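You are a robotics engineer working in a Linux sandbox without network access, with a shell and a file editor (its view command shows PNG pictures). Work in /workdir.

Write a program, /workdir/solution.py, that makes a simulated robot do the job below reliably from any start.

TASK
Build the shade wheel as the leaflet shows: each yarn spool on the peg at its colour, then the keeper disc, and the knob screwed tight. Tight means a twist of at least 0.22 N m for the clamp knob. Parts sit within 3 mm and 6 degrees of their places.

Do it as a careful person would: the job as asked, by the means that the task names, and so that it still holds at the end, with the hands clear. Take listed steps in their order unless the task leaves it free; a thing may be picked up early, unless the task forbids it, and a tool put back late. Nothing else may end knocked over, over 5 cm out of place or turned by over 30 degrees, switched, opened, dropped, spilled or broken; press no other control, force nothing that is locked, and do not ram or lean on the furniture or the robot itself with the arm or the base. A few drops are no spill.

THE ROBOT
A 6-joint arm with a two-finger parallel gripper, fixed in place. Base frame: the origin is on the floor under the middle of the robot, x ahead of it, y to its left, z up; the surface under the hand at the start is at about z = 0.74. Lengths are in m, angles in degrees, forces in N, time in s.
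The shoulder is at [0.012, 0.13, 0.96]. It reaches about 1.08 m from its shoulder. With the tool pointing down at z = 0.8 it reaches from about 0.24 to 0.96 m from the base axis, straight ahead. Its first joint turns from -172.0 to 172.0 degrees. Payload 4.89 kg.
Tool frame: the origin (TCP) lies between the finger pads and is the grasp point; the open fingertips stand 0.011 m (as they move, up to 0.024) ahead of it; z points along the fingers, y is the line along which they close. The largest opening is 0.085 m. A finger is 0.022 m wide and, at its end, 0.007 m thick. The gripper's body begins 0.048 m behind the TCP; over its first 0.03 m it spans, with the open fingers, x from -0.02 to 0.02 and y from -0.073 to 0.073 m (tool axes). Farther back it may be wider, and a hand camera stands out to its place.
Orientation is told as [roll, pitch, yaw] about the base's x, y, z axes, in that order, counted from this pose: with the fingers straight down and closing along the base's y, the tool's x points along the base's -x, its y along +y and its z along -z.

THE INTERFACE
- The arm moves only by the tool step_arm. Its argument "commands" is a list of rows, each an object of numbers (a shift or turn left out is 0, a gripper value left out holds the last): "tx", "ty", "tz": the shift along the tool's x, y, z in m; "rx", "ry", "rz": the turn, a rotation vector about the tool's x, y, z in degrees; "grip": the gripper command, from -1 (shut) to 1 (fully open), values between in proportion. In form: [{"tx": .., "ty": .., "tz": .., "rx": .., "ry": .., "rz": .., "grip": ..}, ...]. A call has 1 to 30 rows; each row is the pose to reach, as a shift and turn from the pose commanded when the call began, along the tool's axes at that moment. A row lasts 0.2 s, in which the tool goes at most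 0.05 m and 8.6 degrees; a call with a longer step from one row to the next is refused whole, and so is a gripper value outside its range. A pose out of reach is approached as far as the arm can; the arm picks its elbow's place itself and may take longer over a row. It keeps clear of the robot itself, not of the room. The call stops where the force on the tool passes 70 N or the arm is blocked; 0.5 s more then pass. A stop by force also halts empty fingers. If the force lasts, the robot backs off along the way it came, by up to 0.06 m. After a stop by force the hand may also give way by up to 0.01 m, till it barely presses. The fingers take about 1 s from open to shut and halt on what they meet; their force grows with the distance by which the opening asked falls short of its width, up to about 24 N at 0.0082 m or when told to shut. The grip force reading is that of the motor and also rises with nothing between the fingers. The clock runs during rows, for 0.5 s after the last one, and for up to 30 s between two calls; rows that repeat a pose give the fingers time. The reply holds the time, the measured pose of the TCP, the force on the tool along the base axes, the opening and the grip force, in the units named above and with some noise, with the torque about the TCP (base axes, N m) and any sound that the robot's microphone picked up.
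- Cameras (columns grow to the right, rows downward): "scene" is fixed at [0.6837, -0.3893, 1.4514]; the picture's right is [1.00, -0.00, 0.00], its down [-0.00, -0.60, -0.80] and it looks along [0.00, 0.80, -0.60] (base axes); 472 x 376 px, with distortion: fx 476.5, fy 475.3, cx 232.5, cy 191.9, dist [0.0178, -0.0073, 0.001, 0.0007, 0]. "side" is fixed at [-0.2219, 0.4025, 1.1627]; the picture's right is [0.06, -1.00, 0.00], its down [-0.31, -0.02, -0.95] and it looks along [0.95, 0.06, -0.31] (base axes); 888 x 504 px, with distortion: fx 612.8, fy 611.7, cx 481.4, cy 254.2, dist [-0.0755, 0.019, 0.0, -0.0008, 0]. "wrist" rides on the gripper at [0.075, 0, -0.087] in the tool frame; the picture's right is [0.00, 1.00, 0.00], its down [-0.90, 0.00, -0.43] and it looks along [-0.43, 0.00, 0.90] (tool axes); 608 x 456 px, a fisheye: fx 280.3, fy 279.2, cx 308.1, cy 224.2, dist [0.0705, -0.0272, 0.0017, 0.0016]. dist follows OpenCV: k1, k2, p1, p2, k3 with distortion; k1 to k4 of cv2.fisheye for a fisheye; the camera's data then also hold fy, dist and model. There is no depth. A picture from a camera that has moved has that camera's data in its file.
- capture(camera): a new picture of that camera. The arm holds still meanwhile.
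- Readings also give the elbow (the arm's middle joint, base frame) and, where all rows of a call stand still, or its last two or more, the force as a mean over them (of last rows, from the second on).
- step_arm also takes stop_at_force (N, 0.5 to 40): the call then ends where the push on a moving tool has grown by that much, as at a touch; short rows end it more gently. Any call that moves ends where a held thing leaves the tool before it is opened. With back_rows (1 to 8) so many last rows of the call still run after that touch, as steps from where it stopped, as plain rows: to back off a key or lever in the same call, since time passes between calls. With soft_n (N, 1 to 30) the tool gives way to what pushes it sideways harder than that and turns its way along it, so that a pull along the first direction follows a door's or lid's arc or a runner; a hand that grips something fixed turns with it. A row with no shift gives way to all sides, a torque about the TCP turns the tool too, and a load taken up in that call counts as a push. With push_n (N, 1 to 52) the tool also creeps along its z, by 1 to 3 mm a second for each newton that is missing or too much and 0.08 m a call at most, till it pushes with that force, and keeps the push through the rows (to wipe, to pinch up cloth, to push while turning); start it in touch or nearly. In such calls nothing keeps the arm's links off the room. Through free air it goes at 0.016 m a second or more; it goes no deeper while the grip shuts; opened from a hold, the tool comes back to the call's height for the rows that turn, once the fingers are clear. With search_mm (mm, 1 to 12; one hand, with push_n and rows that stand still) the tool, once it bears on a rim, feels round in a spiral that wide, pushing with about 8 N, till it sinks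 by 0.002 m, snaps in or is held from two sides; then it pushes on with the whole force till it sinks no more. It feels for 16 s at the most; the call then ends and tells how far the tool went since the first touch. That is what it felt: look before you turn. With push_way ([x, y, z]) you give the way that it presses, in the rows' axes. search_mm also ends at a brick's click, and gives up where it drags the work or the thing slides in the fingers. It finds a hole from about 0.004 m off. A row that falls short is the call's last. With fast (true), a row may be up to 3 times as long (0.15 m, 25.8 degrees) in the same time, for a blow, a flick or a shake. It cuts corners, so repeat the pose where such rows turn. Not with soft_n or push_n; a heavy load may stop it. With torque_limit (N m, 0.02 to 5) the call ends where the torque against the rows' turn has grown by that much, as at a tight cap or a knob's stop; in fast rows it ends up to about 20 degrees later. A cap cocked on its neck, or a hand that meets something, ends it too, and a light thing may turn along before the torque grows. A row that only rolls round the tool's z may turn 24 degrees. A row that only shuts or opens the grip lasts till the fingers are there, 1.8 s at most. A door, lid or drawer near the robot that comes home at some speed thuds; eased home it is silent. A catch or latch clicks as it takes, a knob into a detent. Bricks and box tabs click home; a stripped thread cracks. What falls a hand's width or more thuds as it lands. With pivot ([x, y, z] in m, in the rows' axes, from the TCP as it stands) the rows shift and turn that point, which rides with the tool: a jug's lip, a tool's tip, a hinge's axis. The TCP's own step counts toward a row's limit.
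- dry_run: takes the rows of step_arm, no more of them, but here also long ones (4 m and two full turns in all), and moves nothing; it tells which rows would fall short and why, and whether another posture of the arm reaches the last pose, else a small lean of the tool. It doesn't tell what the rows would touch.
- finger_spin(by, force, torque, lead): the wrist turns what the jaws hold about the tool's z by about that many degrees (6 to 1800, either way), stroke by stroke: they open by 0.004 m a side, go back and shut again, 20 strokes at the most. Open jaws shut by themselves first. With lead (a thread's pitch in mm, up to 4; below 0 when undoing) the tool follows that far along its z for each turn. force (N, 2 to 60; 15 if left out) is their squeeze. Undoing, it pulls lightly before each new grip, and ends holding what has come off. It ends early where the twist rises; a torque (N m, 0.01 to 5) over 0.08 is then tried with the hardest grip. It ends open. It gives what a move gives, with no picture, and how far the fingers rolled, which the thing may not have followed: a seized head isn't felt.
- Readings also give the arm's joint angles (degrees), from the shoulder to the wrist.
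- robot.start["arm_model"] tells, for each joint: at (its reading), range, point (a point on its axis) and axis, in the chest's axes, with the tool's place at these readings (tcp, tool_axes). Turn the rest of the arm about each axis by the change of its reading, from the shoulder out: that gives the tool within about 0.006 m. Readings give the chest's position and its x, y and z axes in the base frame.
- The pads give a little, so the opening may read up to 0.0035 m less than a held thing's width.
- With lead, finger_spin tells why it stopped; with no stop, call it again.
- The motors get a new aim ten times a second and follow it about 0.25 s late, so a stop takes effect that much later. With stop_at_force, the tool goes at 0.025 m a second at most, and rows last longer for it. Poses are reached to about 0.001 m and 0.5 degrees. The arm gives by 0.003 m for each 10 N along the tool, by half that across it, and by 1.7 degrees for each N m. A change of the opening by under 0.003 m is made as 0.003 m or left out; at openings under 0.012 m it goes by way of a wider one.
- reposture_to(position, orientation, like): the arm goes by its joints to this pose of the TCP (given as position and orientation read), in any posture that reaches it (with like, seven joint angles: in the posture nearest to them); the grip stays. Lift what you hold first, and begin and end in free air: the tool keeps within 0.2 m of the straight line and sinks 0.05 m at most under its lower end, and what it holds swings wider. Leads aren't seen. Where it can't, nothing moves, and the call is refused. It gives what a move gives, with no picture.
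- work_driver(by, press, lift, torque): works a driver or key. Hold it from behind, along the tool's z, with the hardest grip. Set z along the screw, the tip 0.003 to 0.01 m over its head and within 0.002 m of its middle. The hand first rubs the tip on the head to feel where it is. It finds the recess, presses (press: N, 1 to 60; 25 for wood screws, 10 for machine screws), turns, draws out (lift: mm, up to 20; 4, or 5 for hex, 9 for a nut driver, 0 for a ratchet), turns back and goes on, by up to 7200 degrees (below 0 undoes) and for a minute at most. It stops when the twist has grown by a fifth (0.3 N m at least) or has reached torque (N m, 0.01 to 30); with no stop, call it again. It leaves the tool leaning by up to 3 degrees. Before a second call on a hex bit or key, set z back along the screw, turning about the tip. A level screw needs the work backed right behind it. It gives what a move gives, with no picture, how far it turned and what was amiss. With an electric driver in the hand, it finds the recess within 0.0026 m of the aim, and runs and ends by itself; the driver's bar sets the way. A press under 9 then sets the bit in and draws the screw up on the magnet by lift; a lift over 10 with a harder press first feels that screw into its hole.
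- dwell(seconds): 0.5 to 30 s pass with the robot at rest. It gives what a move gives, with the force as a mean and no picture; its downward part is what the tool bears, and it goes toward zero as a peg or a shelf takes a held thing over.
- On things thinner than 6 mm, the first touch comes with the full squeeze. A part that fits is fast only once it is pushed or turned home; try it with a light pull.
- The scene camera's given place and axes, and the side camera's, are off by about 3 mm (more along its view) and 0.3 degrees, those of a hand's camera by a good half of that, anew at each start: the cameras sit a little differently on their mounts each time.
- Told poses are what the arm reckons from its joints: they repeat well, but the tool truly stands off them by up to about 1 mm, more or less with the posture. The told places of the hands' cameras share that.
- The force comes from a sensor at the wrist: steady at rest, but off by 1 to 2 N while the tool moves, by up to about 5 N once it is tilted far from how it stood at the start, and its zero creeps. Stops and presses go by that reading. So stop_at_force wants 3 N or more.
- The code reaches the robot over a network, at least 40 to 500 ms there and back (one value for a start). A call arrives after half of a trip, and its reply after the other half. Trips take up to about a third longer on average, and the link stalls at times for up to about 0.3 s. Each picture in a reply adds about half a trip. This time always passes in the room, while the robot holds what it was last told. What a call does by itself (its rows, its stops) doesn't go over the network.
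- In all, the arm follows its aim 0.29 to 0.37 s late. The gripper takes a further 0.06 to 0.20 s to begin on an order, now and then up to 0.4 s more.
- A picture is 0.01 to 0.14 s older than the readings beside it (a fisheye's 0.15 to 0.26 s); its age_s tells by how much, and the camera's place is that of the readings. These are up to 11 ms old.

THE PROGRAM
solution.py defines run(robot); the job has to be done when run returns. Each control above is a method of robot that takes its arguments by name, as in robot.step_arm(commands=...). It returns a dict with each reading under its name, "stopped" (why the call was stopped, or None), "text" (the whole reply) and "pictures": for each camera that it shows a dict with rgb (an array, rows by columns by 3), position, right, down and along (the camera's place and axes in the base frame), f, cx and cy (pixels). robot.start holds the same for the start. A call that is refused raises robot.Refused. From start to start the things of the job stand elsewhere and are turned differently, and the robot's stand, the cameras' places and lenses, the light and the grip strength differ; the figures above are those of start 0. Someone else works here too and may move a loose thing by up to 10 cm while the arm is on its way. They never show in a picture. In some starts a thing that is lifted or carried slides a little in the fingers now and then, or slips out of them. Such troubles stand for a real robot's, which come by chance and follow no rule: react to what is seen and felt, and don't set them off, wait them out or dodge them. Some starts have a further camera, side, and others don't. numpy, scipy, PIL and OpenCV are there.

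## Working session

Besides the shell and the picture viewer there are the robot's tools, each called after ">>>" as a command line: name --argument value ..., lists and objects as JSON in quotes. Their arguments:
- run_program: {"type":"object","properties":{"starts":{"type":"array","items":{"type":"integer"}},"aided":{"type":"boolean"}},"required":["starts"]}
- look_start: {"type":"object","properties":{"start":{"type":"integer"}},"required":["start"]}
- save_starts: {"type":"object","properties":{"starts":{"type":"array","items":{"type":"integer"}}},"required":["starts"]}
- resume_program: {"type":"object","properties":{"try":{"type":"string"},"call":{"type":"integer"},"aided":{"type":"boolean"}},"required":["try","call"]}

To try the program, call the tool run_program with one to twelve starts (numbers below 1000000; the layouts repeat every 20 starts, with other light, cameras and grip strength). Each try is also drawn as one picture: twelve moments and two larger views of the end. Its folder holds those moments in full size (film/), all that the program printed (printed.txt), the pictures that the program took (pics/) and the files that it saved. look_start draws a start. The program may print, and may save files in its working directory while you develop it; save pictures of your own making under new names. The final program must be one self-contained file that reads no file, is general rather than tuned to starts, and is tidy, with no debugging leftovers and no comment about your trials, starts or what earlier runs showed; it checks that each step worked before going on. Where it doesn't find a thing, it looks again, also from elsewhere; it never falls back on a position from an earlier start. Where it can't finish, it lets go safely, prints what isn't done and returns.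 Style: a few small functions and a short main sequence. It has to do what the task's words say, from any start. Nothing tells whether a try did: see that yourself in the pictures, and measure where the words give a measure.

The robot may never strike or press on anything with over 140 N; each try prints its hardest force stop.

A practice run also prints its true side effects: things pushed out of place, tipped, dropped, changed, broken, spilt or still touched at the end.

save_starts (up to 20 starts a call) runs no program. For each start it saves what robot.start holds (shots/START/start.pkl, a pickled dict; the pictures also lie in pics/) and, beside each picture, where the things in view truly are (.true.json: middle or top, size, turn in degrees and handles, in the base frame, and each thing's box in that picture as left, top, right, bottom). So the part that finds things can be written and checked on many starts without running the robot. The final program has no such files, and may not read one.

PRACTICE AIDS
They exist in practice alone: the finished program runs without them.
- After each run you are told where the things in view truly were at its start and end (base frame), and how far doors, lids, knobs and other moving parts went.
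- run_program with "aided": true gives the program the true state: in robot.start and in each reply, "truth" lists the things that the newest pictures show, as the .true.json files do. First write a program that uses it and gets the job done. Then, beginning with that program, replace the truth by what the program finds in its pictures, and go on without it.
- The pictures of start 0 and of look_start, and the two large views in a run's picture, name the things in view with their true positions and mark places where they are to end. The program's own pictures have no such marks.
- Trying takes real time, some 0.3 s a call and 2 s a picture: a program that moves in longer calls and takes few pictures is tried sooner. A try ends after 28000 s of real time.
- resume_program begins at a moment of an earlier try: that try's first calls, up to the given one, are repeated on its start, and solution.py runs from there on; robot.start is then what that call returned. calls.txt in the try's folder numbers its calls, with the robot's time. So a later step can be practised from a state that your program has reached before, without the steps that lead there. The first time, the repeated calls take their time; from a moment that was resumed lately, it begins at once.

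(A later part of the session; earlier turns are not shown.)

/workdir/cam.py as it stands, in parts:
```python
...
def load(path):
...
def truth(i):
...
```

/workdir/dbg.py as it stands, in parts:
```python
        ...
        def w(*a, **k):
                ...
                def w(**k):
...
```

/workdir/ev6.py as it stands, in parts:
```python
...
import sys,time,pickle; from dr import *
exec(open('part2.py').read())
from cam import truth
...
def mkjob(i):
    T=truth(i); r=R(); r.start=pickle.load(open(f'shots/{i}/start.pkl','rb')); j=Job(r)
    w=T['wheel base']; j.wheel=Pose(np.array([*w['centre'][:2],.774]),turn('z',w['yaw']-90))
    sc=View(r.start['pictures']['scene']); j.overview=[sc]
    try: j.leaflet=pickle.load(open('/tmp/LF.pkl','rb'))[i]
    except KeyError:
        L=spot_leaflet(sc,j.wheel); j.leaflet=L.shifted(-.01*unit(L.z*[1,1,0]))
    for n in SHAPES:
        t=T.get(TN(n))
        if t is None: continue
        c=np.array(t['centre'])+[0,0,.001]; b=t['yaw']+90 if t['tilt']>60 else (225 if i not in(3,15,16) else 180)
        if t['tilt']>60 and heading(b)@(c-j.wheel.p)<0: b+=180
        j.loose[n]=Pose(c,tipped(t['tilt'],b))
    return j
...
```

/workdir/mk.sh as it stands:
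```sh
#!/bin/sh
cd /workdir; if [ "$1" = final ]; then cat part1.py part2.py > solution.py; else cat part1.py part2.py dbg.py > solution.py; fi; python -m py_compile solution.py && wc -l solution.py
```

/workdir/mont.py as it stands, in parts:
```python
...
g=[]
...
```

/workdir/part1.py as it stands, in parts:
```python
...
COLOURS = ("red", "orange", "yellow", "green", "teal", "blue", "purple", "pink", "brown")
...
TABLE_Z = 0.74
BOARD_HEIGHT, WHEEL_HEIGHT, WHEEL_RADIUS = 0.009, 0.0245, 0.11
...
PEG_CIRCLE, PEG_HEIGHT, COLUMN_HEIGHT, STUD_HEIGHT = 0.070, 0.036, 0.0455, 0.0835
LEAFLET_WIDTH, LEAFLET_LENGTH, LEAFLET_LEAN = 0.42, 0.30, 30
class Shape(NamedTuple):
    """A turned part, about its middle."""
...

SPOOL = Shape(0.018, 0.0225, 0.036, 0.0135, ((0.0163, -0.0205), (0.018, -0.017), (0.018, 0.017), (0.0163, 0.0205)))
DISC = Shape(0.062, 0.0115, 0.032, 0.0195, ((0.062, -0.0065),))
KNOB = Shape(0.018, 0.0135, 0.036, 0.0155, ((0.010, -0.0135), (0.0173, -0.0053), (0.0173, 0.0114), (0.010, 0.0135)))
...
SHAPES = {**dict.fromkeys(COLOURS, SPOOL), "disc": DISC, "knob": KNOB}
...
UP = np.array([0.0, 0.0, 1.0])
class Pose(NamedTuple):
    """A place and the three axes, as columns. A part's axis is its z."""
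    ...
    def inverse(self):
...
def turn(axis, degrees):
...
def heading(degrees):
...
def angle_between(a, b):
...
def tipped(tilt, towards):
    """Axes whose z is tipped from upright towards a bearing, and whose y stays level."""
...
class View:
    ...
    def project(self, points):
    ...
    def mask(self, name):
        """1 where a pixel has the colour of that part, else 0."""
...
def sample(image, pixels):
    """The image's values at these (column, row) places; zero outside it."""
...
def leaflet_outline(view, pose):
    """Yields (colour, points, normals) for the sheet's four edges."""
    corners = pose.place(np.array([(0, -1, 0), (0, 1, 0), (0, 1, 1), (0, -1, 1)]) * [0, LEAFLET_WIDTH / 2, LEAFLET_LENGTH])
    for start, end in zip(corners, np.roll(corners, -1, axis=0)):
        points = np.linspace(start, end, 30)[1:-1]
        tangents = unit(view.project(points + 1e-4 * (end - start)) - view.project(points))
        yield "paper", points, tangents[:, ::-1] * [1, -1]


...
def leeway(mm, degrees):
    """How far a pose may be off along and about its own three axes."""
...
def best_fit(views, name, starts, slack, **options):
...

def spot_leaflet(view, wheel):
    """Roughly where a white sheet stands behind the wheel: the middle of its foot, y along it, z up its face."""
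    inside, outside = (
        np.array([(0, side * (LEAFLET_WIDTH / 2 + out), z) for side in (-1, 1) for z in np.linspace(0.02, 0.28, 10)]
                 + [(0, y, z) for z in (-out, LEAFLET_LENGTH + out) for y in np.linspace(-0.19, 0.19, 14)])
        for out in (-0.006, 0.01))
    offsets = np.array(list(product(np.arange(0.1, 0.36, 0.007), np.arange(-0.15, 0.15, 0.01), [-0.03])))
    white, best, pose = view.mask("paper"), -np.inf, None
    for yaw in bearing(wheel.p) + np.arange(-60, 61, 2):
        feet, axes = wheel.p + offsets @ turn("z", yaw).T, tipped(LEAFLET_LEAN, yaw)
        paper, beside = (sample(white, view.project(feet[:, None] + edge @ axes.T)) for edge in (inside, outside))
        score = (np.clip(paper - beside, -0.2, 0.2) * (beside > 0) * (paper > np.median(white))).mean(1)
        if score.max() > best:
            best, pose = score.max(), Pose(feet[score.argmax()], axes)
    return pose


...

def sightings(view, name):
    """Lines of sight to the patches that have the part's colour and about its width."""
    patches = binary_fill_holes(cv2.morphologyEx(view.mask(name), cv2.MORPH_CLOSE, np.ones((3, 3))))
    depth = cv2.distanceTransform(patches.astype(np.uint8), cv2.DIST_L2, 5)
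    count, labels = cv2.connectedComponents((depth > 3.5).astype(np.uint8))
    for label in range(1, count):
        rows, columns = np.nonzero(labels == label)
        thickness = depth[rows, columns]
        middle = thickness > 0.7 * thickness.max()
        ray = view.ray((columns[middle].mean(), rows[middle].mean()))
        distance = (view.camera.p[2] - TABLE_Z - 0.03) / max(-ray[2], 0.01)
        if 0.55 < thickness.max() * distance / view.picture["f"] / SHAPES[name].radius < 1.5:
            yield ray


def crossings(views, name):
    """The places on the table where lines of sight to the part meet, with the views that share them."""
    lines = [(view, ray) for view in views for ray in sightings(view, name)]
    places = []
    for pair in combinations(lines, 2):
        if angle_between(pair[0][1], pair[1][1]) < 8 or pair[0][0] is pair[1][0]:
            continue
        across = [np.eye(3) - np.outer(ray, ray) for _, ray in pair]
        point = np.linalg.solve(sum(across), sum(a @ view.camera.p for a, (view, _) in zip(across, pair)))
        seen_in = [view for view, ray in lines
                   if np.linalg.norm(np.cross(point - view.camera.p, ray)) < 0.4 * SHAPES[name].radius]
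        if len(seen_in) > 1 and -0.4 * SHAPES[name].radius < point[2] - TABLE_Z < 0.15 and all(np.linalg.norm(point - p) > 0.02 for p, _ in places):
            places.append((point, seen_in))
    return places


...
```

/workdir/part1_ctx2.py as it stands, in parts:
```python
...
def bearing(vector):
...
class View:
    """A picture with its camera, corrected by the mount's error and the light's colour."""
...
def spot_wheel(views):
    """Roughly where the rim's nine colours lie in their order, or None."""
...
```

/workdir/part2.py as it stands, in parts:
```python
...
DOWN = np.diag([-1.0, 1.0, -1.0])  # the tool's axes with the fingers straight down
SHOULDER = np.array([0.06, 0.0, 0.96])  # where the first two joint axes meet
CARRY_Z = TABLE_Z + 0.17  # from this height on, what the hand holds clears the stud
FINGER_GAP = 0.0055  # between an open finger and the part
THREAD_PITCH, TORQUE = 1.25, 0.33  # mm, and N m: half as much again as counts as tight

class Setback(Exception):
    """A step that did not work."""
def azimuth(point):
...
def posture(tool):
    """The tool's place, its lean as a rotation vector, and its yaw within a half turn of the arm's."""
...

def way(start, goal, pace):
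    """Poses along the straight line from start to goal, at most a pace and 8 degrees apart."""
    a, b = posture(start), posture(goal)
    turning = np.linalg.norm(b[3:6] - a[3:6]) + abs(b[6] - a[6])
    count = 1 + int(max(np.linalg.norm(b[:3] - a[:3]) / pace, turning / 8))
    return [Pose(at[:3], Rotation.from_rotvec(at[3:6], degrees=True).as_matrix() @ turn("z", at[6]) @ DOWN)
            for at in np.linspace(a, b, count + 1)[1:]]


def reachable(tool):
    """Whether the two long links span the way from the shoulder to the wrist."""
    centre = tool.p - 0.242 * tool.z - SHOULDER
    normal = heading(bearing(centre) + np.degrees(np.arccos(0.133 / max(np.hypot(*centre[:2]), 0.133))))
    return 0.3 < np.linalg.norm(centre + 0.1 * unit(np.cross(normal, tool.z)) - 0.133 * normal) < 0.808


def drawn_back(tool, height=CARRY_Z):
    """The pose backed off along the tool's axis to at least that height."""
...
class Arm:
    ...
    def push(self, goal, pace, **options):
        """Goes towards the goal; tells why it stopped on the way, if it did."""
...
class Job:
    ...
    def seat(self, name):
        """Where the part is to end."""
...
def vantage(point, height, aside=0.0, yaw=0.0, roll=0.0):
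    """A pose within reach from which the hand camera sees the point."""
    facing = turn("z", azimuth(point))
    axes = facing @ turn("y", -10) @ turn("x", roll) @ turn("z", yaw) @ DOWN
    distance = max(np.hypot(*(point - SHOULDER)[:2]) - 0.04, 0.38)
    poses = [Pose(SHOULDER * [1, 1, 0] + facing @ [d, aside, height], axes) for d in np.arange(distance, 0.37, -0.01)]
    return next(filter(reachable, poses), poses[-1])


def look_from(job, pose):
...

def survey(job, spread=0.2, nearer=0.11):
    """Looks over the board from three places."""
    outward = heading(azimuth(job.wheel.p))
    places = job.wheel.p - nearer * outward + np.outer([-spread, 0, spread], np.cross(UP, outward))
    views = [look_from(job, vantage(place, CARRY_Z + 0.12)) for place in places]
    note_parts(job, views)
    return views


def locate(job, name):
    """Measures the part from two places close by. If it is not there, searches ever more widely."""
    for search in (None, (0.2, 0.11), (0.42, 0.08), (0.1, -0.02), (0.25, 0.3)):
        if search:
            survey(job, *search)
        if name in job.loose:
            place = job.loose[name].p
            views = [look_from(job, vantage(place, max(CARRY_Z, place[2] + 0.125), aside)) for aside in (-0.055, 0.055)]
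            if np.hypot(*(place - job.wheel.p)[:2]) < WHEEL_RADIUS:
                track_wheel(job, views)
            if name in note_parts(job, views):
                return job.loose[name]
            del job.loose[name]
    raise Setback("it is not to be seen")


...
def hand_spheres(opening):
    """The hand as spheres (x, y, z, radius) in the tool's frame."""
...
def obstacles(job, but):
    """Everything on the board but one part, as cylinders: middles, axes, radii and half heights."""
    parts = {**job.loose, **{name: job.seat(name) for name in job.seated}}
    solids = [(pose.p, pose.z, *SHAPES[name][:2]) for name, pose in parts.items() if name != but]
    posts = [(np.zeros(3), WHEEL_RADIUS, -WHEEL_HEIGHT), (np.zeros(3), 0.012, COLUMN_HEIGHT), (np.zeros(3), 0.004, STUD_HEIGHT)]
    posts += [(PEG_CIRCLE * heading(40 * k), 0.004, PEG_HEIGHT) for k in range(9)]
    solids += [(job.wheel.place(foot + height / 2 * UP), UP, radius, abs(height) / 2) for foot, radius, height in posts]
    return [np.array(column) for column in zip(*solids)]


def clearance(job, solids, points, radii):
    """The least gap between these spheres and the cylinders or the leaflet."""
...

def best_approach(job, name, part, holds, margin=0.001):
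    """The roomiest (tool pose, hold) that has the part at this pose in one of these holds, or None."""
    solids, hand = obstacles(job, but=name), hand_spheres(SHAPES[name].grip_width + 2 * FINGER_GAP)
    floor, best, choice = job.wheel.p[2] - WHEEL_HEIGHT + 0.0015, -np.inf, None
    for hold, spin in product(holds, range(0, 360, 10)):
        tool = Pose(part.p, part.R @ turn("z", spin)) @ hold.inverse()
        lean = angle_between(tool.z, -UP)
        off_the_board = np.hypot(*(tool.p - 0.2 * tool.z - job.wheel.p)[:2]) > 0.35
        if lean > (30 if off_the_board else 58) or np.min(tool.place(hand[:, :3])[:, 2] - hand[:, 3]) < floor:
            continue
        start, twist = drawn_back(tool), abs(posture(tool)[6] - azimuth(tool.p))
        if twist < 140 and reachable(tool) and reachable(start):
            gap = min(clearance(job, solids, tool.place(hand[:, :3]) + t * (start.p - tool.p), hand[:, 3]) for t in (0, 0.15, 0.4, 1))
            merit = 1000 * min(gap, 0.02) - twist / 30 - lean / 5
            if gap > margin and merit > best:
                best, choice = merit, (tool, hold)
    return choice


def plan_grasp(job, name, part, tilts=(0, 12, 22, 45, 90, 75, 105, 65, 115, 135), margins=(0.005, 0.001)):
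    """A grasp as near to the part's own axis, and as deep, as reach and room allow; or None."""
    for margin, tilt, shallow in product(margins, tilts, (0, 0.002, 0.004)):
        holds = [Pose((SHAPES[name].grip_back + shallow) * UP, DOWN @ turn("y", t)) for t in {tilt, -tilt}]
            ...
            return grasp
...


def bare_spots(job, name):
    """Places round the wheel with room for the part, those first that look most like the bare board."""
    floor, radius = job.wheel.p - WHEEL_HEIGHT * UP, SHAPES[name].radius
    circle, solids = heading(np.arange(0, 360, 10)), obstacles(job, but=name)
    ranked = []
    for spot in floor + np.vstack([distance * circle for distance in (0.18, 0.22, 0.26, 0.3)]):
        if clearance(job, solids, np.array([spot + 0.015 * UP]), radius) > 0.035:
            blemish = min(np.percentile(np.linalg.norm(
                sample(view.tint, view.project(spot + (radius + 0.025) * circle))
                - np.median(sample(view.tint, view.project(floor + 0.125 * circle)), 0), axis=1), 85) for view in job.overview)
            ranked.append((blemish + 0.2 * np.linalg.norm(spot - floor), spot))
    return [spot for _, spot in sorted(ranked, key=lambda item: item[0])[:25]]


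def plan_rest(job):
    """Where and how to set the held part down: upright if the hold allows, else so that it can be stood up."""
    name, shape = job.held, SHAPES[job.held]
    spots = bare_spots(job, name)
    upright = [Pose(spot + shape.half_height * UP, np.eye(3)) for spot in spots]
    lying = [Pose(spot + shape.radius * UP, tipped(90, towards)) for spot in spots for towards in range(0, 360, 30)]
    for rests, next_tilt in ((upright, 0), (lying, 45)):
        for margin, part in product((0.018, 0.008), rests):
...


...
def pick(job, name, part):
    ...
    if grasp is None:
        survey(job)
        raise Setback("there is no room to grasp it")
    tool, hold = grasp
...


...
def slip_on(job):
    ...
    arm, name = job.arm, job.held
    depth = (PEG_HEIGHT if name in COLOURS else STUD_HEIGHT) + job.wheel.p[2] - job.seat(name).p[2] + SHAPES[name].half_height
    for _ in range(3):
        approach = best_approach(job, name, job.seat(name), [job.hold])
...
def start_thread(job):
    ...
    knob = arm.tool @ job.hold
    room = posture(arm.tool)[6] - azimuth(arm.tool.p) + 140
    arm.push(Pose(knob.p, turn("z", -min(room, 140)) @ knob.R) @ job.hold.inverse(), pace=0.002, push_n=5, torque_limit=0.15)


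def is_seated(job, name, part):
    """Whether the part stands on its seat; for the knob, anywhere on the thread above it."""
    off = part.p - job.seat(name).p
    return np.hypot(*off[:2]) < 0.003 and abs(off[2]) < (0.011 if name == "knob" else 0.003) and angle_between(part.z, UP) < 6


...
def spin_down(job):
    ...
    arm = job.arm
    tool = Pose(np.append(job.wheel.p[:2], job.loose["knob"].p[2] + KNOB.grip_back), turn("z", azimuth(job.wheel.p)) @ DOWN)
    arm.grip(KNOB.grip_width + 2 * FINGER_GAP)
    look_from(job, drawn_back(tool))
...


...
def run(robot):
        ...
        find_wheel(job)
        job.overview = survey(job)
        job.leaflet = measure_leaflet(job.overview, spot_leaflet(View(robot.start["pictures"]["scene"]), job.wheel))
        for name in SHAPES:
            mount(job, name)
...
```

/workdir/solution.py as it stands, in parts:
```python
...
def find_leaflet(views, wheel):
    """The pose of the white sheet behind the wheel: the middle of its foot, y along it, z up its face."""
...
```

>>> save_starts --starts '[100,101,102,103,104,105,106,107,108,109,110,111,112,113,114,115,116,117,118,119]'

```text
shots/100: start.pkl, pics/000_scene.true.json, pics/000_wrist.true.json, pics/000_side.true.json
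shots/101: start.pkl, pics/000_scene.true.json, pics/000_wrist.true.json, pics/000_side.true.json
shots/102: start.pkl, pics/000_scene.true.json, pics/000_wrist.true.json, pics/000_side.true.json
shots/103: start.pkl, pics/000_scene.true.json, pics/000_wrist.true.json, pics/000_side.true.json
shots/104: start.pkl, pics/000_scene.true.json, pics/000_wrist.true.json, pics/000_side.true.json
shots/105: start.pkl, pics/000_scene.true.json, pics/000_wrist.true.json, pics/000_side.true.json
shots/106: start.pkl, pics/000_scene.true.json, pics/000_wrist.true.json, pics/000_side.true.json
shots/107: start.pkl, pics/000_scene.true.json, pics/000_wrist.true.json, pics/000_side.true.json
shots/108: start.pkl, pics/000_scene.true.json, pics/000_wrist.true.json, pics/000_side.true.json
shots/109: start.pkl, pics/000_scene.true.json, pics/000_wrist.true.json, pics/000_side.true.json
shots/110: start.pkl, pics/000_scene.true.json, pics/000_wrist.true.json, pics/000_side.true.json
shots/111: start.pkl, pics/000_scene.true.json, pics/000_wrist.true.json, pics/000_side.true.json
shots/112: start.pkl, pics/000_scene.true.json, pics/000_wrist.true.json, pics/000_side.true.json
shots/113: start.pkl, pics/000_scene.true.json, pics/000_wrist.true.json, pics/000_side.true.json
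shots/114: start.pkl, pics/000_scene.true.json, pics/000_wrist.true.json, pics/000_side.true.json
shots/115: start.pkl, pics/000_scene.true.json, pics/000_wrist.true.json, pics/000_side.true.json
shots/116: start.pkl, pics/000_scene.true.json, pics/000_wrist.true.json, pics/000_side.true.json
shots/117: start.pkl, pics/000_scene.true.json, pics/000_wrist.true.json, pics/000_side.true.json
shots/118: start.pkl, pics/000_scene.true.json, pics/000_wrist.true.json, pics/000_side.true.json
shots/119: start.pkl, pics/000_scene.true.json, pics/000_wrist.true.json, pics/000_side.true.json
```

```bash
cd /workdir && python - <<'EOF'
import pickle,numpy as np
from cam import truth
for i in list(range(0,20))+list(range(100,120)):
    s=pickle.load(open(f'shots/{i}/start.pkl','rb')); T=truth(i); m=s['arm_model']
    j=m['joints'] if 'joints' in m else m
    print(i,s['position'],np.round(s['orientation']).tolist(),s['chest position'],np.round(s['chest axes'][0],2).tolist(),T['wheel base']['centre'],T['wheel base']['yaw'],list(s['pictures']),np.round(s['pictures']['scene']['position'],2).tolist(), s['pictures']['wrist']['rgb'].shape[:2], round(s['pictures']['wrist']['f']))
print(m)
EOF
```

```text
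0 [0.5138, 0.3093, 1.0635] [-0.0, 0.0, 0.0] [-0.0001, 0.0, 0.9601] [1.0, 0.0, 0.0] [0.697, 0.436, 0.803] -45.0 ['scene', 'wrist', 'side'] [0.68, -0.39, 1.45] (456, 608) 280
1 [0.3435, 0.4286, 1.06] [0.0, 0.0, 0.0] [-0.0, 0.0002, 0.9601] [1.0, 0.0, 0.0] [0.514, 0.398, 0.803] -44.0 ['scene', 'wrist', 'side'] [0.84, -0.27, 1.47] (456, 608) 280
2 [0.4138, 0.3927, 1.107] [0.0, -0.0, -0.0] [-0.0001, -0.0001, 0.96] [1.0, 0.0, 0.0] [0.662, 0.4, 0.803] -45.0 ['scene', 'wrist', 'side'] [0.78, -0.42, 1.38] (456, 608) 280
3 [0.4272, -0.253, 1.0417] [0.0, 0.0, 0.0] [-0.0001, 0.0001, 0.9599] [1.0, 0.0, 0.0] [0.585, -0.05, 0.803] 93.0 ['scene', 'wrist', 'side'] [0.03, 0.44, 1.5] (456, 608) 280
4 [0.1542, 0.4487, 1.147] [0.0, 0.0, 0.0] [0.0001, -0.0, 0.9599] [1.0, 0.0, 0.0] [0.662, 0.471, 0.803] -45.0 ['scene', 'wrist', 'side'] [-0.08, 0.67, 1.54] (456, 608) 280
5 [0.0484, 0.4797, 1.1225] [0.0, 0.0, 0.0] [-0.0001, -0.0, 0.9599] [1.0, 0.0, 0.0] [0.627, 0.436, 0.803] -45.0 ['scene', 'wrist', 'side'] [0.83, -0.62, 1.77] (456, 608) 280
6 [0.0394, 0.5767, 1.0874] [0.0, 0.0, 0.0] [-0.0, -0.0001, 0.9602] [1.0, 0.0, 0.0] [0.591, 0.471, 0.803] -45.0 ['scene', 'wrist', 'side'] [0.58, -0.33, 1.48] (456, 608) 280
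7 [0.0908, 0.4712, 1.0442] [0.0, 0.0, 0.0] [0.0, 0.0002, 0.9599] [1.0, 0.0, 0.0] [0.627, 0.436, 0.803] -45.0 ['scene', 'wrist', 'side'] [0.73, -0.22, 1.63] (456, 608) 280
8 [0.5234, 0.3059, 1.0728] [0.0, 0.0, 0.0] [0.0001, -0.0001, 0.9601] [1.0, 0.0, 0.0] [0.641, 0.402, 0.803] 45.0 ['scene', 'wrist', 'side'] [0.61, -0.42, 1.46] (456, 608) 280
9 [0.0475, 0.5583, 1.1167] [0.0, 0.0, 0.0] [0.0002, -0.0001, 0.96] [1.0, 0.0, 0.0] [0.662, 0.4, 0.803] -45.0 ['scene', 'wrist', 'side'] [0.85, -0.2, 1.68] (456, 608) 280
10 [0.5463, 0.2735, 1.0982] [0.0, 0.0, 0.0] [-0.0002, -0.0001, 0.9599] [1.0, 0.0, 0.0] [0.52, 0.471, 0.803] -45.0 ['scene', 'wrist', 'side'] [-0.25, 0.61, 1.48] (456, 608) 280
11 [0.0884, 0.4643, 1.055] [0.0, 0.0, 0.0] [0.0, 0.0001, 0.9601] [1.0, 0.0, 0.0] [0.556, 0.436, 0.803] -45.0 ['scene', 'wrist', 'side'] [0.56, -0.38, 1.47] (456, 608) 280
12 [0.0921, 0.6311, 1.039] [0.0, 0.0, 0.0] [-0.0001, -0.0001, 0.96] [1.0, 0.0, 0.0] [0.614, 0.418, 0.803] -135.0 ['scene', 'wrist', 'side'] [0.81, -0.24, 1.56] (456, 608) 280
13 [0.2602, 0.4321, 1.0773] [0.0, 0.0, 0.0] [-0.0001, 0.0001, 0.9601] [1.0, 0.0, 0.0] [0.626, 0.365, 0.803] -45.0 ['scene', 'wrist', 'side'] [0.66, -0.21, 1.68] (456, 608) 280
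14 [0.3668, 0.5246, 1.0583] [0.0, 0.0, -0.0] [0.0001, 0.0, 0.9601] [1.0, 0.0, 0.0] [0.621, 0.412, 0.803] 44.0 ['scene', 'wrist', 'side'] [0.88, -0.3, 1.53] (456, 608) 280
15 [0.3361, -0.3465, 1.1169] [-0.0, 0.0, 0.0] [-0.0001, -0.0001, 0.96] [1.0, 0.0, 0.0] [0.586, -0.222, 0.803] -90.0 ['scene', 'wrist', 'side'] [0.18, 0.86, 1.55] (456, 608) 280
16 [0.5126, -0.2582, 1.0791] [0.0, 0.0, 0.0] [-0.0, 0.0001, 0.9601] [1.0, 0.0, 0.0] [0.651, -0.085, 0.803] -90.0 ['scene', 'wrist', 'side'] [0.05, 0.48, 1.4] (456, 608) 280
17 [0.4753, 0.4271, 1.1081] [0.0, 0.0, 0.0] [0.0001, -0.0, 0.9601] [1.0, 0.0, 0.0] [0.733, 0.4, 0.803] -45.0 ['scene', 'wrist', 'side'] [0.79, -0.53, 1.83] (456, 608) 280
18 [0.5032, 0.1352, 1.1337] [0.0, 0.0, 0.0] [-0.0003, -0.0001, 0.96] [1.0, 0.0, 0.0] [0.672, 0.477, 0.803] -47.0 ['scene', 'wrist', 'side'] [-0.09, 0.73, 1.48] (456, 608) 280
19 [0.3129, 0.3233, 1.1] [0.0, 0.0, 0.0] [-0.0, 0.0001, 0.96] [1.0, 0.0, 0.0] [0.614, 0.394, 0.803] 124.0 ['scene', 'wrist', 'side'] [-0.12, 0.69, 1.4] (456, 608) 280
100 [0.1636, 0.4819, 1.1114] [-0.0, 0.0, -0.0] [0.0001, -0.0001, 0.96] [1.0, 0.0, 0.0] [0.697, 0.436, 0.803] -45.0 ['scene', 'wrist', 'side'] [0.73, -0.45, 1.41] (456, 608) 280
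101 [0.5243, 0.199, 1.1099] [-0.0, -0.0, 0.0] [0.0001, -0.0002, 0.9601] [1.0, 0.0, 0.0] [0.514, 0.398, 0.803] -44.0 ['scene', 'wrist', 'side'] [-0.18, 0.51, 1.51] (456, 608) 280
102 [0.5132, 0.3362, 1.0531] [0.0, 0.0, 0.0] [0.0001, -0.0, 0.9601] [1.0, 0.0, 0.0] [0.662, 0.4, 0.803] -45.0 ['scene', 'wrist', 'side'] [0.7, -0.34, 1.52] (456, 608) 280
103 [0.3759, 0.4228, 1.0689] [0.0, 0.0, 0.0] [-0.0001, 0.0001, 0.9602] [1.0, 0.0, 0.0] [0.585, -0.05, 0.803] 93.0 ['scene', 'wrist', 'side'] [0.3, -0.57, 1.7] (456, 608) 280
104 [0.0482, 0.5397, 1.1099] [0.0, 0.0, 0.0] [0.0002, -0.0001, 0.9601] [1.0, 0.0, 0.0] [0.662, 0.471, 0.803] -45.0 ['scene', 'wrist', 'side'] [0.62, -0.37, 1.51] (456, 608) 280
105 [0.6013, 0.1401, 1.1005] [0.0, 0.0, 0.0] [0.0001, 0.0, 0.9599] [1.0, 0.0, 0.0] [0.627, 0.436, 0.803] -45.0 ['scene', 'wrist', 'side'] [-0.13, 0.52, 1.53] (456, 608) 280
106 [0.4219, 0.1839, 1.0926] [0.0, -0.0, 0.0] [0.0, 0.0002, 0.9598] [1.0, 0.0, 0.0] [0.591, 0.471, 0.803] -45.0 ['scene', 'wrist', 'side'] [-0.09, 0.8, 1.39] (456, 608) 280
107 [0.4989, 0.275, 1.0631] [0.0, 0.0, 0.0] [0.0, 0.0, 0.9601] [1.0, 0.0, 0.0] [0.627, 0.436, 0.803] -45.0 ['scene', 'wrist', 'side'] [-0.44, 0.72, 1.56] (456, 608) 280
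108 [0.1239, 0.4259, 1.08] [-0.0, 0.0, 0.0] [-0.0001, 0.0, 0.96] [1.0, 0.0, 0.0] [0.641, 0.402, 0.803] 45.0 ['scene', 'wrist', 'side'] [1.0, -0.63, 1.73] (456, 608) 280
109 [0.1809, 0.4539, 1.1452] [-0.0, 0.0, 0.0] [0.0001, 0.0001, 0.9601] [1.0, 0.0, 0.0] [0.662, 0.4, 0.803] -45.0 ['scene', 'wrist', 'side'] [0.77, -0.44, 1.94] (456, 608) 280
110 [0.2409, 0.5716, 1.1025] [0.0, 0.0, 0.0] [-0.0001, -0.0, 0.96] [1.0, 0.0, 0.0] [0.52, 0.471, 0.803] -45.0 ['scene', 'wrist', 'side'] [0.63, -0.17, 1.64] (456, 608) 280
111 [0.5371, 0.0938, 1.0705] [0.0, 0.0, 0.0] [0.0, -0.0001, 0.96] [1.0, 0.0, 0.0] [0.556, 0.436, 0.803] -45.0 ['scene', 'wrist', 'side'] [-0.25, 0.49, 1.46] (456, 608) 280
112 [0.3513, 0.5164, 1.0858] [0.0, 0.0, 0.0] [-0.0002, 0.0002, 0.96] [1.0, 0.0, 0.0] [0.614, 0.418, 0.803] -135.0 ['scene', 'wrist', 'side'] [0.9, -0.25, 1.48] (456, 608) 280
113 [0.2194, 0.4991, 1.0987] [0.0, 0.0, 0.0] [0.0001, -0.0001, 0.96] [1.0, 0.0, 0.0] [0.626, 0.365, 0.803] -45.0 ['scene', 'wrist', 'side'] [0.72, -0.22, 1.66] (456, 608) 280
114 [0.1269, 0.4282, 1.1075] [0.0, 0.0, 0.0] [0.0001, 0.0001, 0.9599] [1.0, 0.0, 0.0] [0.621, 0.412, 0.803] 44.0 ['scene', 'wrist', 'side'] [0.94, -0.3, 1.55] (456, 608) 280
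115 [0.6342, -0.1059, 1.1005] [0.0, 0.0, 0.0] [-0.0001, 0.0001, 0.96] [1.0, 0.0, 0.0] [0.586, -0.222, 0.803] -90.0 ['scene', 'wrist', 'side'] [0.26, -0.64, 1.67] (456, 608) 280
116 [0.4286, -0.2905, 1.0884] [0.0, -0.0, 0.0] [0.0001, 0.0001, 0.96] [1.0, 0.0, 0.0] [0.651, -0.085, 0.803] -90.0 ['scene', 'wrist', 'side'] [0.14, 0.51, 1.46] (456, 608) 280
117 [0.3799, 0.4265, 1.0703] [0.0, 0.0, 0.0] [-0.0002, -0.0, 0.96] [1.0, 0.0, 0.0] [0.733, 0.4, 0.803] -45.0 ['scene', 'wrist', 'side'] [0.7, -0.57, 1.79] (456, 608) 280
118 [0.535, 0.0886, 1.1176] [0.0, -0.0, 0.0] [-0.0, -0.0003, 0.96] [1.0, 0.0, 0.0] [0.672, 0.477, 0.803] -47.0 ['scene', 'wrist', 'side'] [-0.06, 0.71, 1.52] (456, 608) 280
119 [0.1064, 0.5265, 1.1208] [0.0, 0.0, 0.0] [-0.0, 0.0001, 0.96] [1.0, 0.0, 0.0] [0.614, 0.394, 0.803] 124.0 ['scene', 'wrist', 'side'] [-0.03, 0.64, 1.66] (456, 608) 280
{'at': [70.24, 2.67, 0.0, 90.5, 93.15, 89.93, 70.16], 'range': [[-170.0, 170.0], [-95.0, 112.0], [0.0, 0.0], [2.0, 164.0], [-66.0, 273.0], [-170.0, 170.0], [-175.0, 175.0]], 'point': [[0.06, 0.0, 0.0], [-0.0699, 0.0467, 0.0], [-0.0699, 0.0467, 0.0], [0.0601, 0.021, 0.4245], [0.1924, 0.3894, 0.4028], [0.0729, 0.4323, 0.4028], [0.1066, 0.5264, 0.3028]], 'axis': [[0.0, 0.0, 1.0], [-0.9411, 0.338, 0.0], [0.0, 0.0, 0.0], [-0.9411, 0.338, 0.0], [0.9411, -0.338, 0.0], [-0.338, -0.9411, 0.0005], [-0.0012, -0.0001, -1.0]], 'slides': [False, False, False, False, False, False, False], 'tcp': [0.1064, 0.5264, 0.1607], 'tool_axes': [[-1.0, -0.0014, 0.0012], [-0.0014, 1.0, -0.0001], [-0.0012, -0.0001, -1.0]]}
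```

```bash
cd /workdir && python - <<'EOF'
from dr import *
from cam import truth
for i in list(range(0,20))+list(range(100,120)):
    s=pickle.load(open(f'shots/{i}/start.pkl','rb')); T=truth(i); w=T['wheel base']
    h=spot_wheel([View(s['pictures']['scene'])])
    print(i,None if h is None else (np.round((h.p[:2]-w['centre'][:2])*1e3).tolist(), round((bearing(h.R[:,0])-w['yaw']+90+180)%360-180)),end=' ; ')
EOF
python mont.py v/all.png 5 0.8 $(for i in $(seq 100 119); do ls shots/$i/pics/*scene.png; done)
```

```text
0 ([-1.0, 4.0], -1) ; 1 ([-2.0, -2.0], -2) ; 2 ([-2.0, -8.0], 3) ; 3 ([-1.0, 2.0], -3) ; 4 ([6.0, -3.0], -5) ; 5 ([-3.0, 0.0], 3) ; 6 ([1.0, 1.0], -5) ; 7 ([-7.0, 8.0], 3) ; 8 ([-5.0, 6.0], -7) ; 9 ([-6.0, 4.0], -5) ; 10 ([8.0, -7.0], -1) ; 11 ([0.0, 0.0], -1) ; 12 ([2.0, 2.0], 9) ; 13 ([-2.0, 3.0], 7) ; 14 ([-5.0, -4.0], 6) ; 15 ([2.0, 10.0], 4) ; 16 ([1.0, 5.0], 0) ; 17 ([-1.0, -4.0], 3) ; 18 ([4.0, -5.0], 5) ; 19 ([6.0, -2.0], -2) ; 100 ([-5.0, 4.0], -1) ; 101 ([-2.0, 6.0], -2) ; 102 ([-2.0, 8.0], -5) ; 103 ([-1.0, 2.0], -3) ; 104 ([-10.0, 1.0], -1) ; 105 ([1.0, -4.0], -1) ; 106 ([5.0, -3.0], 7) ; 107 ([-3.0, -4.0], -1) ; 108 ([3.0, -2.0], 1) ; 109 ([-10.0, 0.0], -1) ; 110 ([-4.0, -3.0], 3) ; 111 ([-4.0, 4.0], -1) ; 112 ([-6.0, 2.0], -3) ; 113 ([-2.0, 3.0], -5) ; 114 ([-5.0, 0.0], 6) ; 115 ([2.0, 6.0], -4) ; 116 ([13.0, 1.0], -4) ; 117 ([3.0, 4.0], -1) ; 118 ([0.0, -1.0], 1) ; 119 ([2.0, 2.0], -2) ; 
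```

View /workdir/v/all.png

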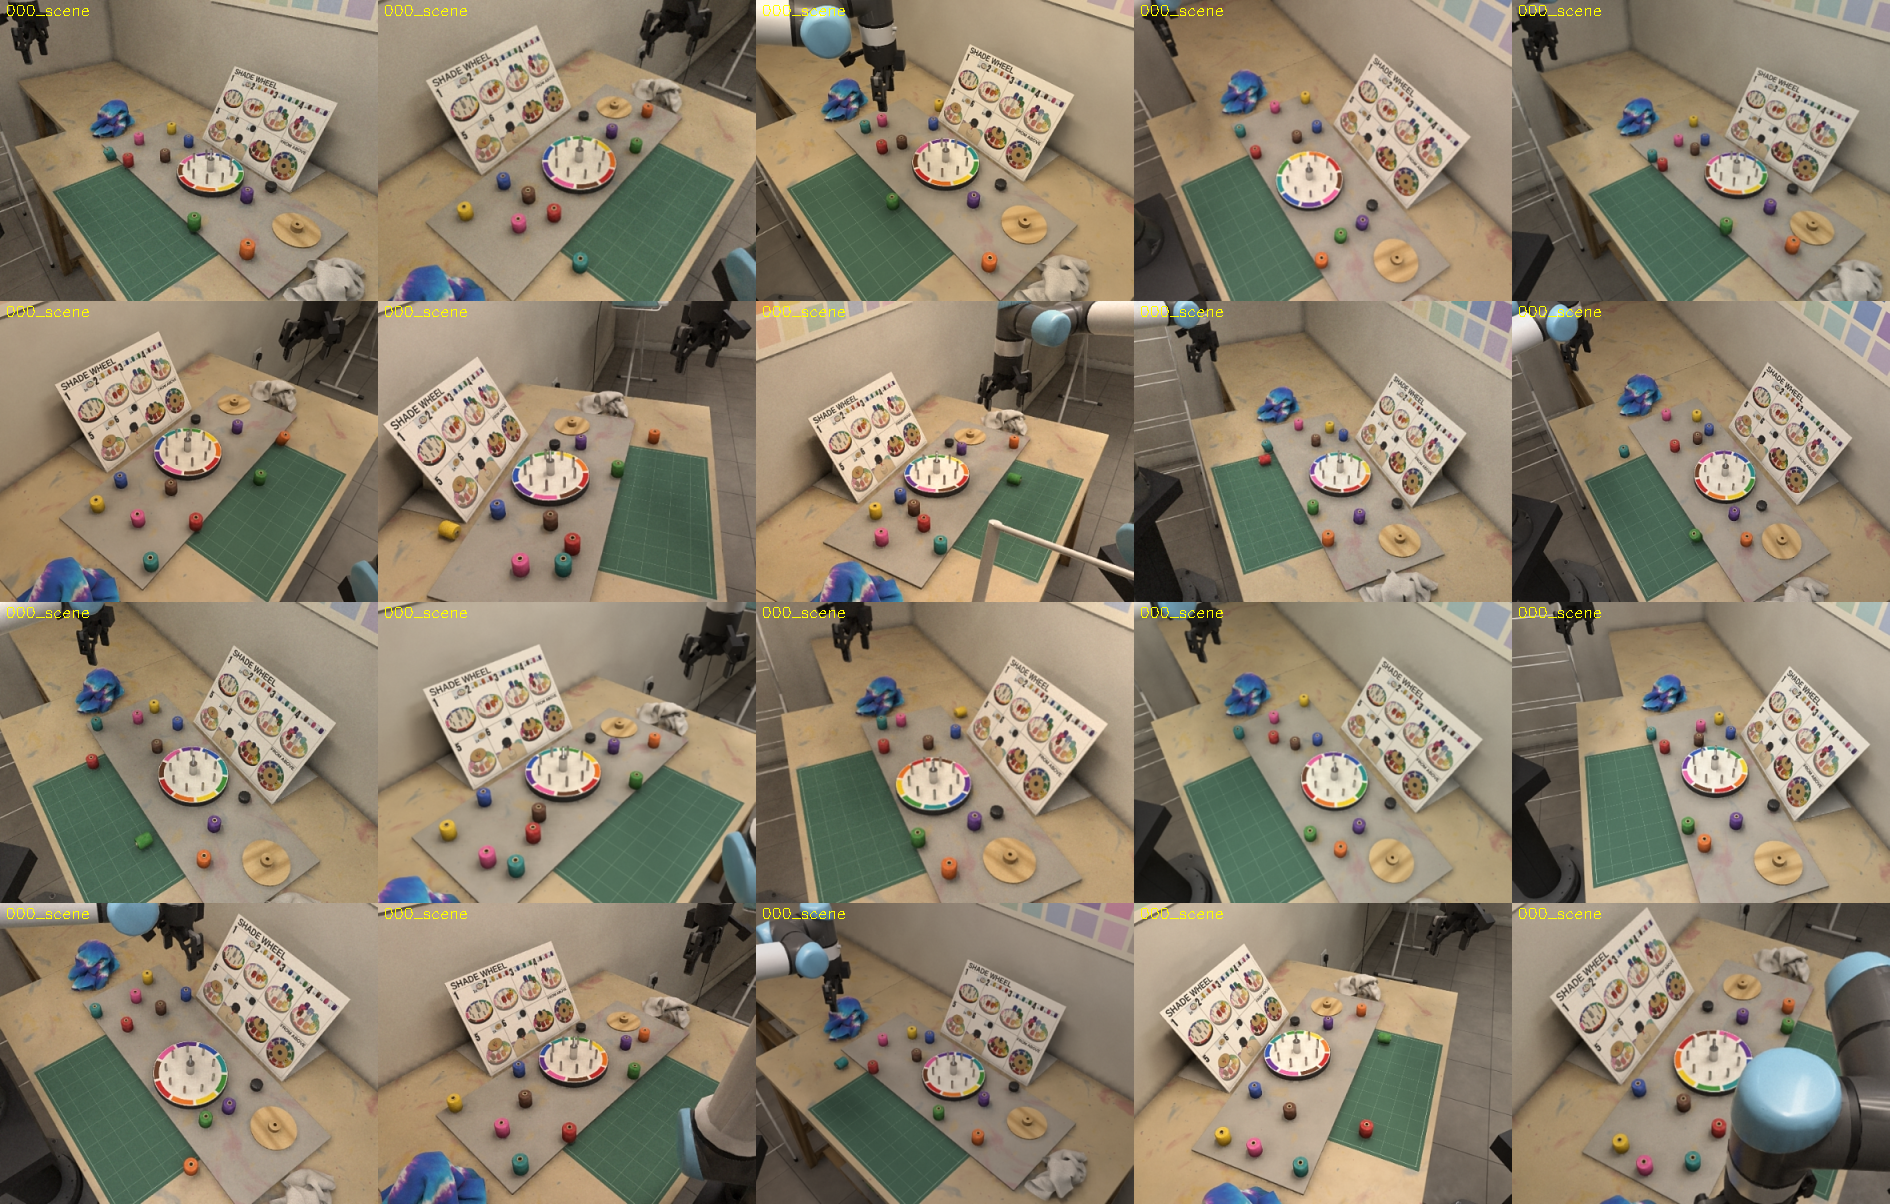

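```bash
cd /workdir && python - <<'EOF'
def rep(s,a,b):
    assert s.count(a)==1,(s.count(a),a)
    return s.replace(a,b)
s=open('part1.py').read()
a=s.index('def spot_leaflet'); b=s.index('def sightings')
s=s[:a]+'''def paper_contrast(view, inside, outside):
    """How much whiter the points inside an outline are than those outside it."""
    white = view.mask("paper")
    paper, beside = sample(white, view.project(inside)), sample(white, view.project(outside))
    return (np.clip(paper - beside, -0.2, 0.2) * (beside > 0) * (paper > np.median(white))).mean(-1)


def spot_leaflet(views, wheel):
    """Roughly where a white sheet stands behind the wheel: the middle of its foot, y along it, z up its face."""
    edges = [np.array([(0, side * (LEAFLET_WIDTH / 2 + out), z) for side in (-1, 1) for z in np.linspace(0.02, 0.28, 10)]
                      + [(0, y, z) for z in (-out, LEAFLET_LENGTH + out) for y in np.linspace(-0.19, 0.19, 14)])
             for out in (-0.006, 0.01)]
    offsets = np.array(list(product(np.arange(0.1, 0.36, 0.007), np.arange(-0.15, 0.15, 0.01), [-0.03])))
    best, pose = -np.inf, None
    for yaw in bearing(wheel.p) + np.arange(-60, 61, 2):
        feet, axes = wheel.p + offsets @ turn("z", yaw).T, tipped(LEAFLET_LEAN, yaw)
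        inside, outside = (feet[:, None] + edge @ axes.T for edge in edges)
        score = sum(paper_contrast(view, inside, outside) for view in views)
        if score.max() > best:
            best, pose = score.max(), Pose(feet[score.argmax()], axes)
    return pose


def measure_leaflet(views, wheel):
    """The leaflet's pose, and how well it fits."""
    rough = spot_leaflet(views, wheel)
    shifts = np.array(list(product((-0.015, 0, 0.015), (-0.02, 0, 0.02), [0]))) @ turn("z", bearing(rough.z)).T
    slack = leeway([10, 10, 3], [2, 1, 2])
    return best_fit(views, "leaflet", map(rough.shifted, shifts), slack, reaches=(12, 8, 5, 3, 2))


'''+s[b:]
s=rep(s,'''    corners = pose.place(np.array([(0, -1, 0), (0, 1, 0), (0, 1, 1), (0, -1, 1)]) * [0, LEAFLET_WIDTH / 2, LEAFLET_LENGTH])
''','''    half, length = LEAFLET_WIDTH / 2, LEAFLET_LENGTH
    corners = pose.place(np.array([(0, -half, 0), (0, half, 0), (0, half, length), (0, -half, length)]))
''')
s=rep(s,'''    lines = [(view, ray) for view in views for ray in sightings(view, name)]
    places = []''','''    lines = [(view, ray) for view in views for ray in sightings(view, name)]
    places, tolerance = [], 0.4 * SHAPES[name].radius''')
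s=rep(s,'''        seen_in = [view for view, ray in lines
                   if np.linalg.norm(np.cross(point - view.camera.p, ray)) < 0.4 * SHAPES[name].radius]
        if len(seen_in) > 1 and -0.4 * SHAPES[name].radius < point[2] - TABLE_Z < 0.15 and all(np.linalg.norm(point - p) > 0.02 for p, _ in places):
''','''        seen_in = [view for view, ray in lines if np.linalg.norm(np.cross(point - view.camera.p, ray)) < tolerance]
        is_new = all(np.linalg.norm(point - place) > 0.02 for place, _ in places)
        if is_new and len(seen_in) > 1 and -tolerance < point[2] - TABLE_Z < 0.15:
''')
s=rep(s,'''SPOOL = Shape(0.018, 0.0225, 0.036, 0.0135, ((0.0163, -0.0205), (0.018, -0.017), (0.018, 0.017), (0.0163, 0.0205)))''','''SPOOL = Shape(0.018, 0.0225, 0.036, 0.0135, ((0.0163, -0.0205), (0.018, -0.017), (0.018, 0.017), (0.0163, 0.0205)))''')
open('part1.py','w').write(s)

s=open('part2.py').read()
s=rep(s,'return 0.3 < np.linalg.norm(centre','return 0.25 < np.linalg.norm(centre')
s=rep(s,'''THREAD_PITCH, TORQUE''','''# Ever other sweeps over the board: how far to either side of the wheel, and how far in front of it.
SWEEPS = ((0.2, 0.11), (0.42, 0.08), (0.1, -0.02), (0.25, 0.3))
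THREAD_PITCH, TORQUE''')
s=rep(s,'def survey(job, spread=0.2, nearer=0.11):','def survey(job, spread, nearer):')
s=rep(s,'''def locate(job, name):
    """Measures the part from two places close by. If it is not there, searches ever more widely."""
    for search in (None, (0.2, 0.11), (0.42, 0.08), (0.1, -0.02), (0.25, 0.3)):
        if search:
            survey(job, *search)
        if name in job.loose:
            place = job.loose[name].p
            views = [look_from(job, vantage(place, max(CARRY_Z, place[2] + 0.125), aside)) for aside in (-0.055, 0.055)]
''','''def find_leaflet(job):
    """Surveys the board and measures the leaflet behind it, which the hand has to keep clear of."""
    for sweep in SWEEPS:
        job.overview += survey(job, *sweep)
        job.leaflet, support = measure_leaflet(job.overview, job.wheel)
        if support > 0.25:
            return
    raise Setback("the leaflet is not to be seen")


def locate(job, name):
    """Measures the part from two places close by. If it is not there, searches ever more widely."""
    for sweep in (None, *SWEEPS):
        if sweep:
            survey(job, *sweep)
        if name in job.loose:
            place = job.loose[name].p
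            height = max(CARRY_Z, place[2] + 0.125)
            views = [look_from(job, vantage(place, height, aside)) for aside in (-0.055, 0.055)]
''')
s=rep(s,'''        survey(job)
        raise Setback("there is no room to grasp it")''','''        survey(job, *SWEEPS[0])
        raise Setback("there is no room to grasp it")''')
s=rep(s,'''        job.overview = survey(job)
        job.leaflet = measure_leaflet(job.overview, spot_leaflet(View(robot.start["pictures"]["scene"]), job.wheel))
''','''        find_leaflet(job)
''')
s=rep(s,'''    depth = (PEG_HEIGHT if name in COLOURS else STUD_HEIGHT) + job.wheel.p[2] - job.seat(name).p[2] + SHAPES[name].half_height
''','''    tip = job.wheel.p[2] + (PEG_HEIGHT if name in COLOURS else STUD_HEIGHT)
    depth = tip - (job.seat(name).p[2] - SHAPES[name].half_height)  # from meeting the tip to being seated
''')
s=rep(s,'''    poses = [Pose(SHOULDER * [1, 1, 0] + facing @ [d, aside, height], axes) for d in np.arange(distance, 0.37, -0.01)]
''','''    poses = [Pose(SHOULDER * [1, 1, 0] + facing @ [d, aside, height], axes) for d in np.arange(distance, 0.37, -0.01)]
''')
s=rep(s,'''    posts = [(np.zeros(3), WHEEL_RADIUS, -WHEEL_HEIGHT), (np.zeros(3), 0.012, COLUMN_HEIGHT), (np.zeros(3), 0.004, STUD_HEIGHT)]
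    posts += [(PEG_CIRCLE * heading(40 * k), 0.004, PEG_HEIGHT) for k in range(9)]
    solids += [(job.wheel.place(foot + height / 2 * UP), UP, radius, abs(height) / 2) for foot, radius, height in posts]
''','''    posts = [(0, WHEEL_RADIUS, -WHEEL_HEIGHT), (0, 0.012, COLUMN_HEIGHT), (0, 0.004, STUD_HEIGHT)]
    posts += [(PEG_CIRCLE * heading(40 * k), 0.004, PEG_HEIGHT) for k in range(9)]
    solids += [(job.wheel.place(foot + top / 2 * UP), UP, radius, abs(top) / 2) for foot, radius, top in posts]
''')
a=s.index('def best_approach'); b=s.index('def plan_grasp')
s=s[:a]+'''def is_workable(job, tool, hand):
    """Whether the arm can bring the tool there along its axis, with the hand above the board."""
    over_the_board = np.hypot(*(tool.p - 0.2 * tool.z - job.wheel.p)[:2]) < 0.35
    return (angle_between(tool.z, -UP) < (58 if over_the_board else 30)
            and np.min(tool.place(hand[:, :3])[:, 2] - hand[:, 3]) > job.wheel.p[2] - WHEEL_HEIGHT + 0.0015
            and abs(twist(tool)) < MOST_TWIST and reachable(tool) and reachable(drawn_back(tool)))


def best_approach(job, name, part, holds, margin=0.001):
    """The roomiest (tool pose, hold) that has the part at this pose in one of these holds, or None."""
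    solids, hand = obstacles(job, but=name), hand_spheres(SHAPES[name].grip_width + 2 * FINGER_GAP)
    best, choice = -np.inf, None
    for hold, spin in product(holds, range(0, 360, 10)):
        tool = Pose(part.p, part.R @ turn("z", spin)) @ hold.inverse()
        if is_workable(job, tool, hand):
            back = drawn_back(tool).p - tool.p
            gap = min(clearance(job, solids, tool.place(hand[:, :3]) + t * back, hand[:, 3]) for t in (0, 0.15, 0.4, 1))
            merit = 1000 * min(gap, 0.02) - abs(twist(tool)) / 30 - angle_between(tool.z, -UP) / 5
            if gap > margin and merit > best:
                best, choice = merit, (tool, hold)
    return choice


'''+s[b:]
s=rep(s,'''def way(start, goal, pace):''','''def twist(tool):
    """How far the wrist is turned from the arm's plane."""
    return posture(tool)[6] - azimuth(tool.p)


def way(start, goal, pace):''')
s=rep(s,'''FINGER_GAP = 0.0055''','''MOST_TWIST = 140  # keeps the last joint off its stops
FINGER_GAP = 0.0055''')
a=s.index('def bare_spots'); b=s.index('def plan_rest')
s=s[:a]+'''def bare_spots(job, name):
    """Places round the wheel with room for the part, those first that look most like the bare board."""
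    floor, radius = job.wheel.p - WHEEL_HEIGHT * UP, SHAPES[name].radius
    circle, solids = heading(np.arange(0, 360, 10)), obstacles(job, but=name)

    def blemish(view, spot):
        board = np.median(sample(view.tint, view.project(floor + 0.125 * circle)), 0)
        ring = sample(view.tint, view.project(spot + (radius + 0.025) * circle))
        return np.percentile(np.linalg.norm(ring - board, axis=1), 85)

    def rank(spot):
        return min(blemish(view, spot) for view in job.overview) + 0.2 * np.linalg.norm(spot - floor)

    spots = floor + np.vstack([distance * circle for distance in (0.18, 0.22, 0.26, 0.3)])
    free = [spot for spot in spots if clearance(job, solids, np.array([spot + 0.015 * UP]), radius) > 0.035]
    return sorted(free, key=rank)[:25]


'''+s[b:]
s=rep(s,'''    lying = [Pose(spot + shape.radius * UP, tipped(90, towards)) for spot in spots for towards in range(0, 360, 30)]
''','''    lying = [Pose(spot + shape.radius * UP, tipped(90, towards)) for spot in spots for towards in range(0, 360, 30)]
''')
s=rep(s,'''    room = posture(arm.tool)[6] - azimuth(arm.tool.p) + 140
    arm.push(Pose(knob.p, turn("z", -min(room, 140)) @ knob.R) @ job.hold.inverse(), pace=0.002, push_n=5, torque_limit=0.15)
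''','''    turned = Pose(knob.p, turn("z", -min(MOST_TWIST + twist(arm.tool), 140)) @ knob.R)
    arm.push(turned @ job.hold.inverse(), pace=0.002, push_n=5, torque_limit=0.15)
''')
s=rep(s,'''    off = part.p - job.seat(name).p
    return np.hypot(*off[:2]) < 0.003 and abs(off[2]) < (0.011 if name == "knob" else 0.003) and angle_between(part.z, UP) < 6
''','''    off, play = part.p - job.seat(name).p, 0.011 if name == "knob" else 0.003
    return np.hypot(*off[:2]) < 0.003 and abs(off[2]) < play and angle_between(part.z, UP) < 6
''')
s=rep(s,'''    tool = Pose(np.append(job.wheel.p[:2], job.loose["knob"].p[2] + KNOB.grip_back), turn("z", azimuth(job.wheel.p)) @ DOWN)
''','''    place = np.append(job.wheel.p[:2], job.loose["knob"].p[2] + KNOB.grip_back)
    tool = Pose(place, turn("z", azimuth(place)) @ DOWN)
''')
open('part2.py','w').write(s)
s=open('ev6.py').read()
s=rep(s,"L=spot_leaflet(sc,j.wheel)","L=spot_leaflet([sc],j.wheel)")
open('ev6.py','w').write(s)
EOF
./mk.sh final; awk 'length>120{print FILENAME":"FNR": "length}' solution.py; python -m pyflakes solution.py 2>&1 | head; python ev6.py | grep ":"
```

```text
889 solution.py
solution.py:318: 121
python3.13: No module named pyflakes
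0 disc:12/l12/g106 0/l0/g68 seat g15 | knob:12/l12/g25 0/l0/g32 seat g7 minseat 7 1s
2 yellow:12/l12/g14 0/l0/g47 seat g14 minseat 7 1s
6 yellow:105/l15/g3 45/l45/g12 0/l0/g34 seat g14 minseat 7 1s
7 green:90/l0/g119 45/l45/g21 0/l0/g34 seat g14 minseat 7 1s
8 red:90/l0/g9 45/l45/g15 0/l0/g34 seat g14 minseat 7 1s
10 green:90/l0/g118 45/l45/g28 0/l0/g34 seat g14 minseat 7 1s
12 yellow:105/l15/g57 45/l45/g26 0/l0/g32 seat g14 minseat 7 1s
17 teal:90/l0/g119 45/l45/g20 0/l0/g38 seat g14 | disc:12/l12/g81 0/l0/g143 seat g15 | knob:12/l12/g30 0/l0/g38 seat g7 minseat 7 1s
18 green:90/l0/g142 45/l45/g16 0/l0/g36 seat g14 minseat 7 1s
```

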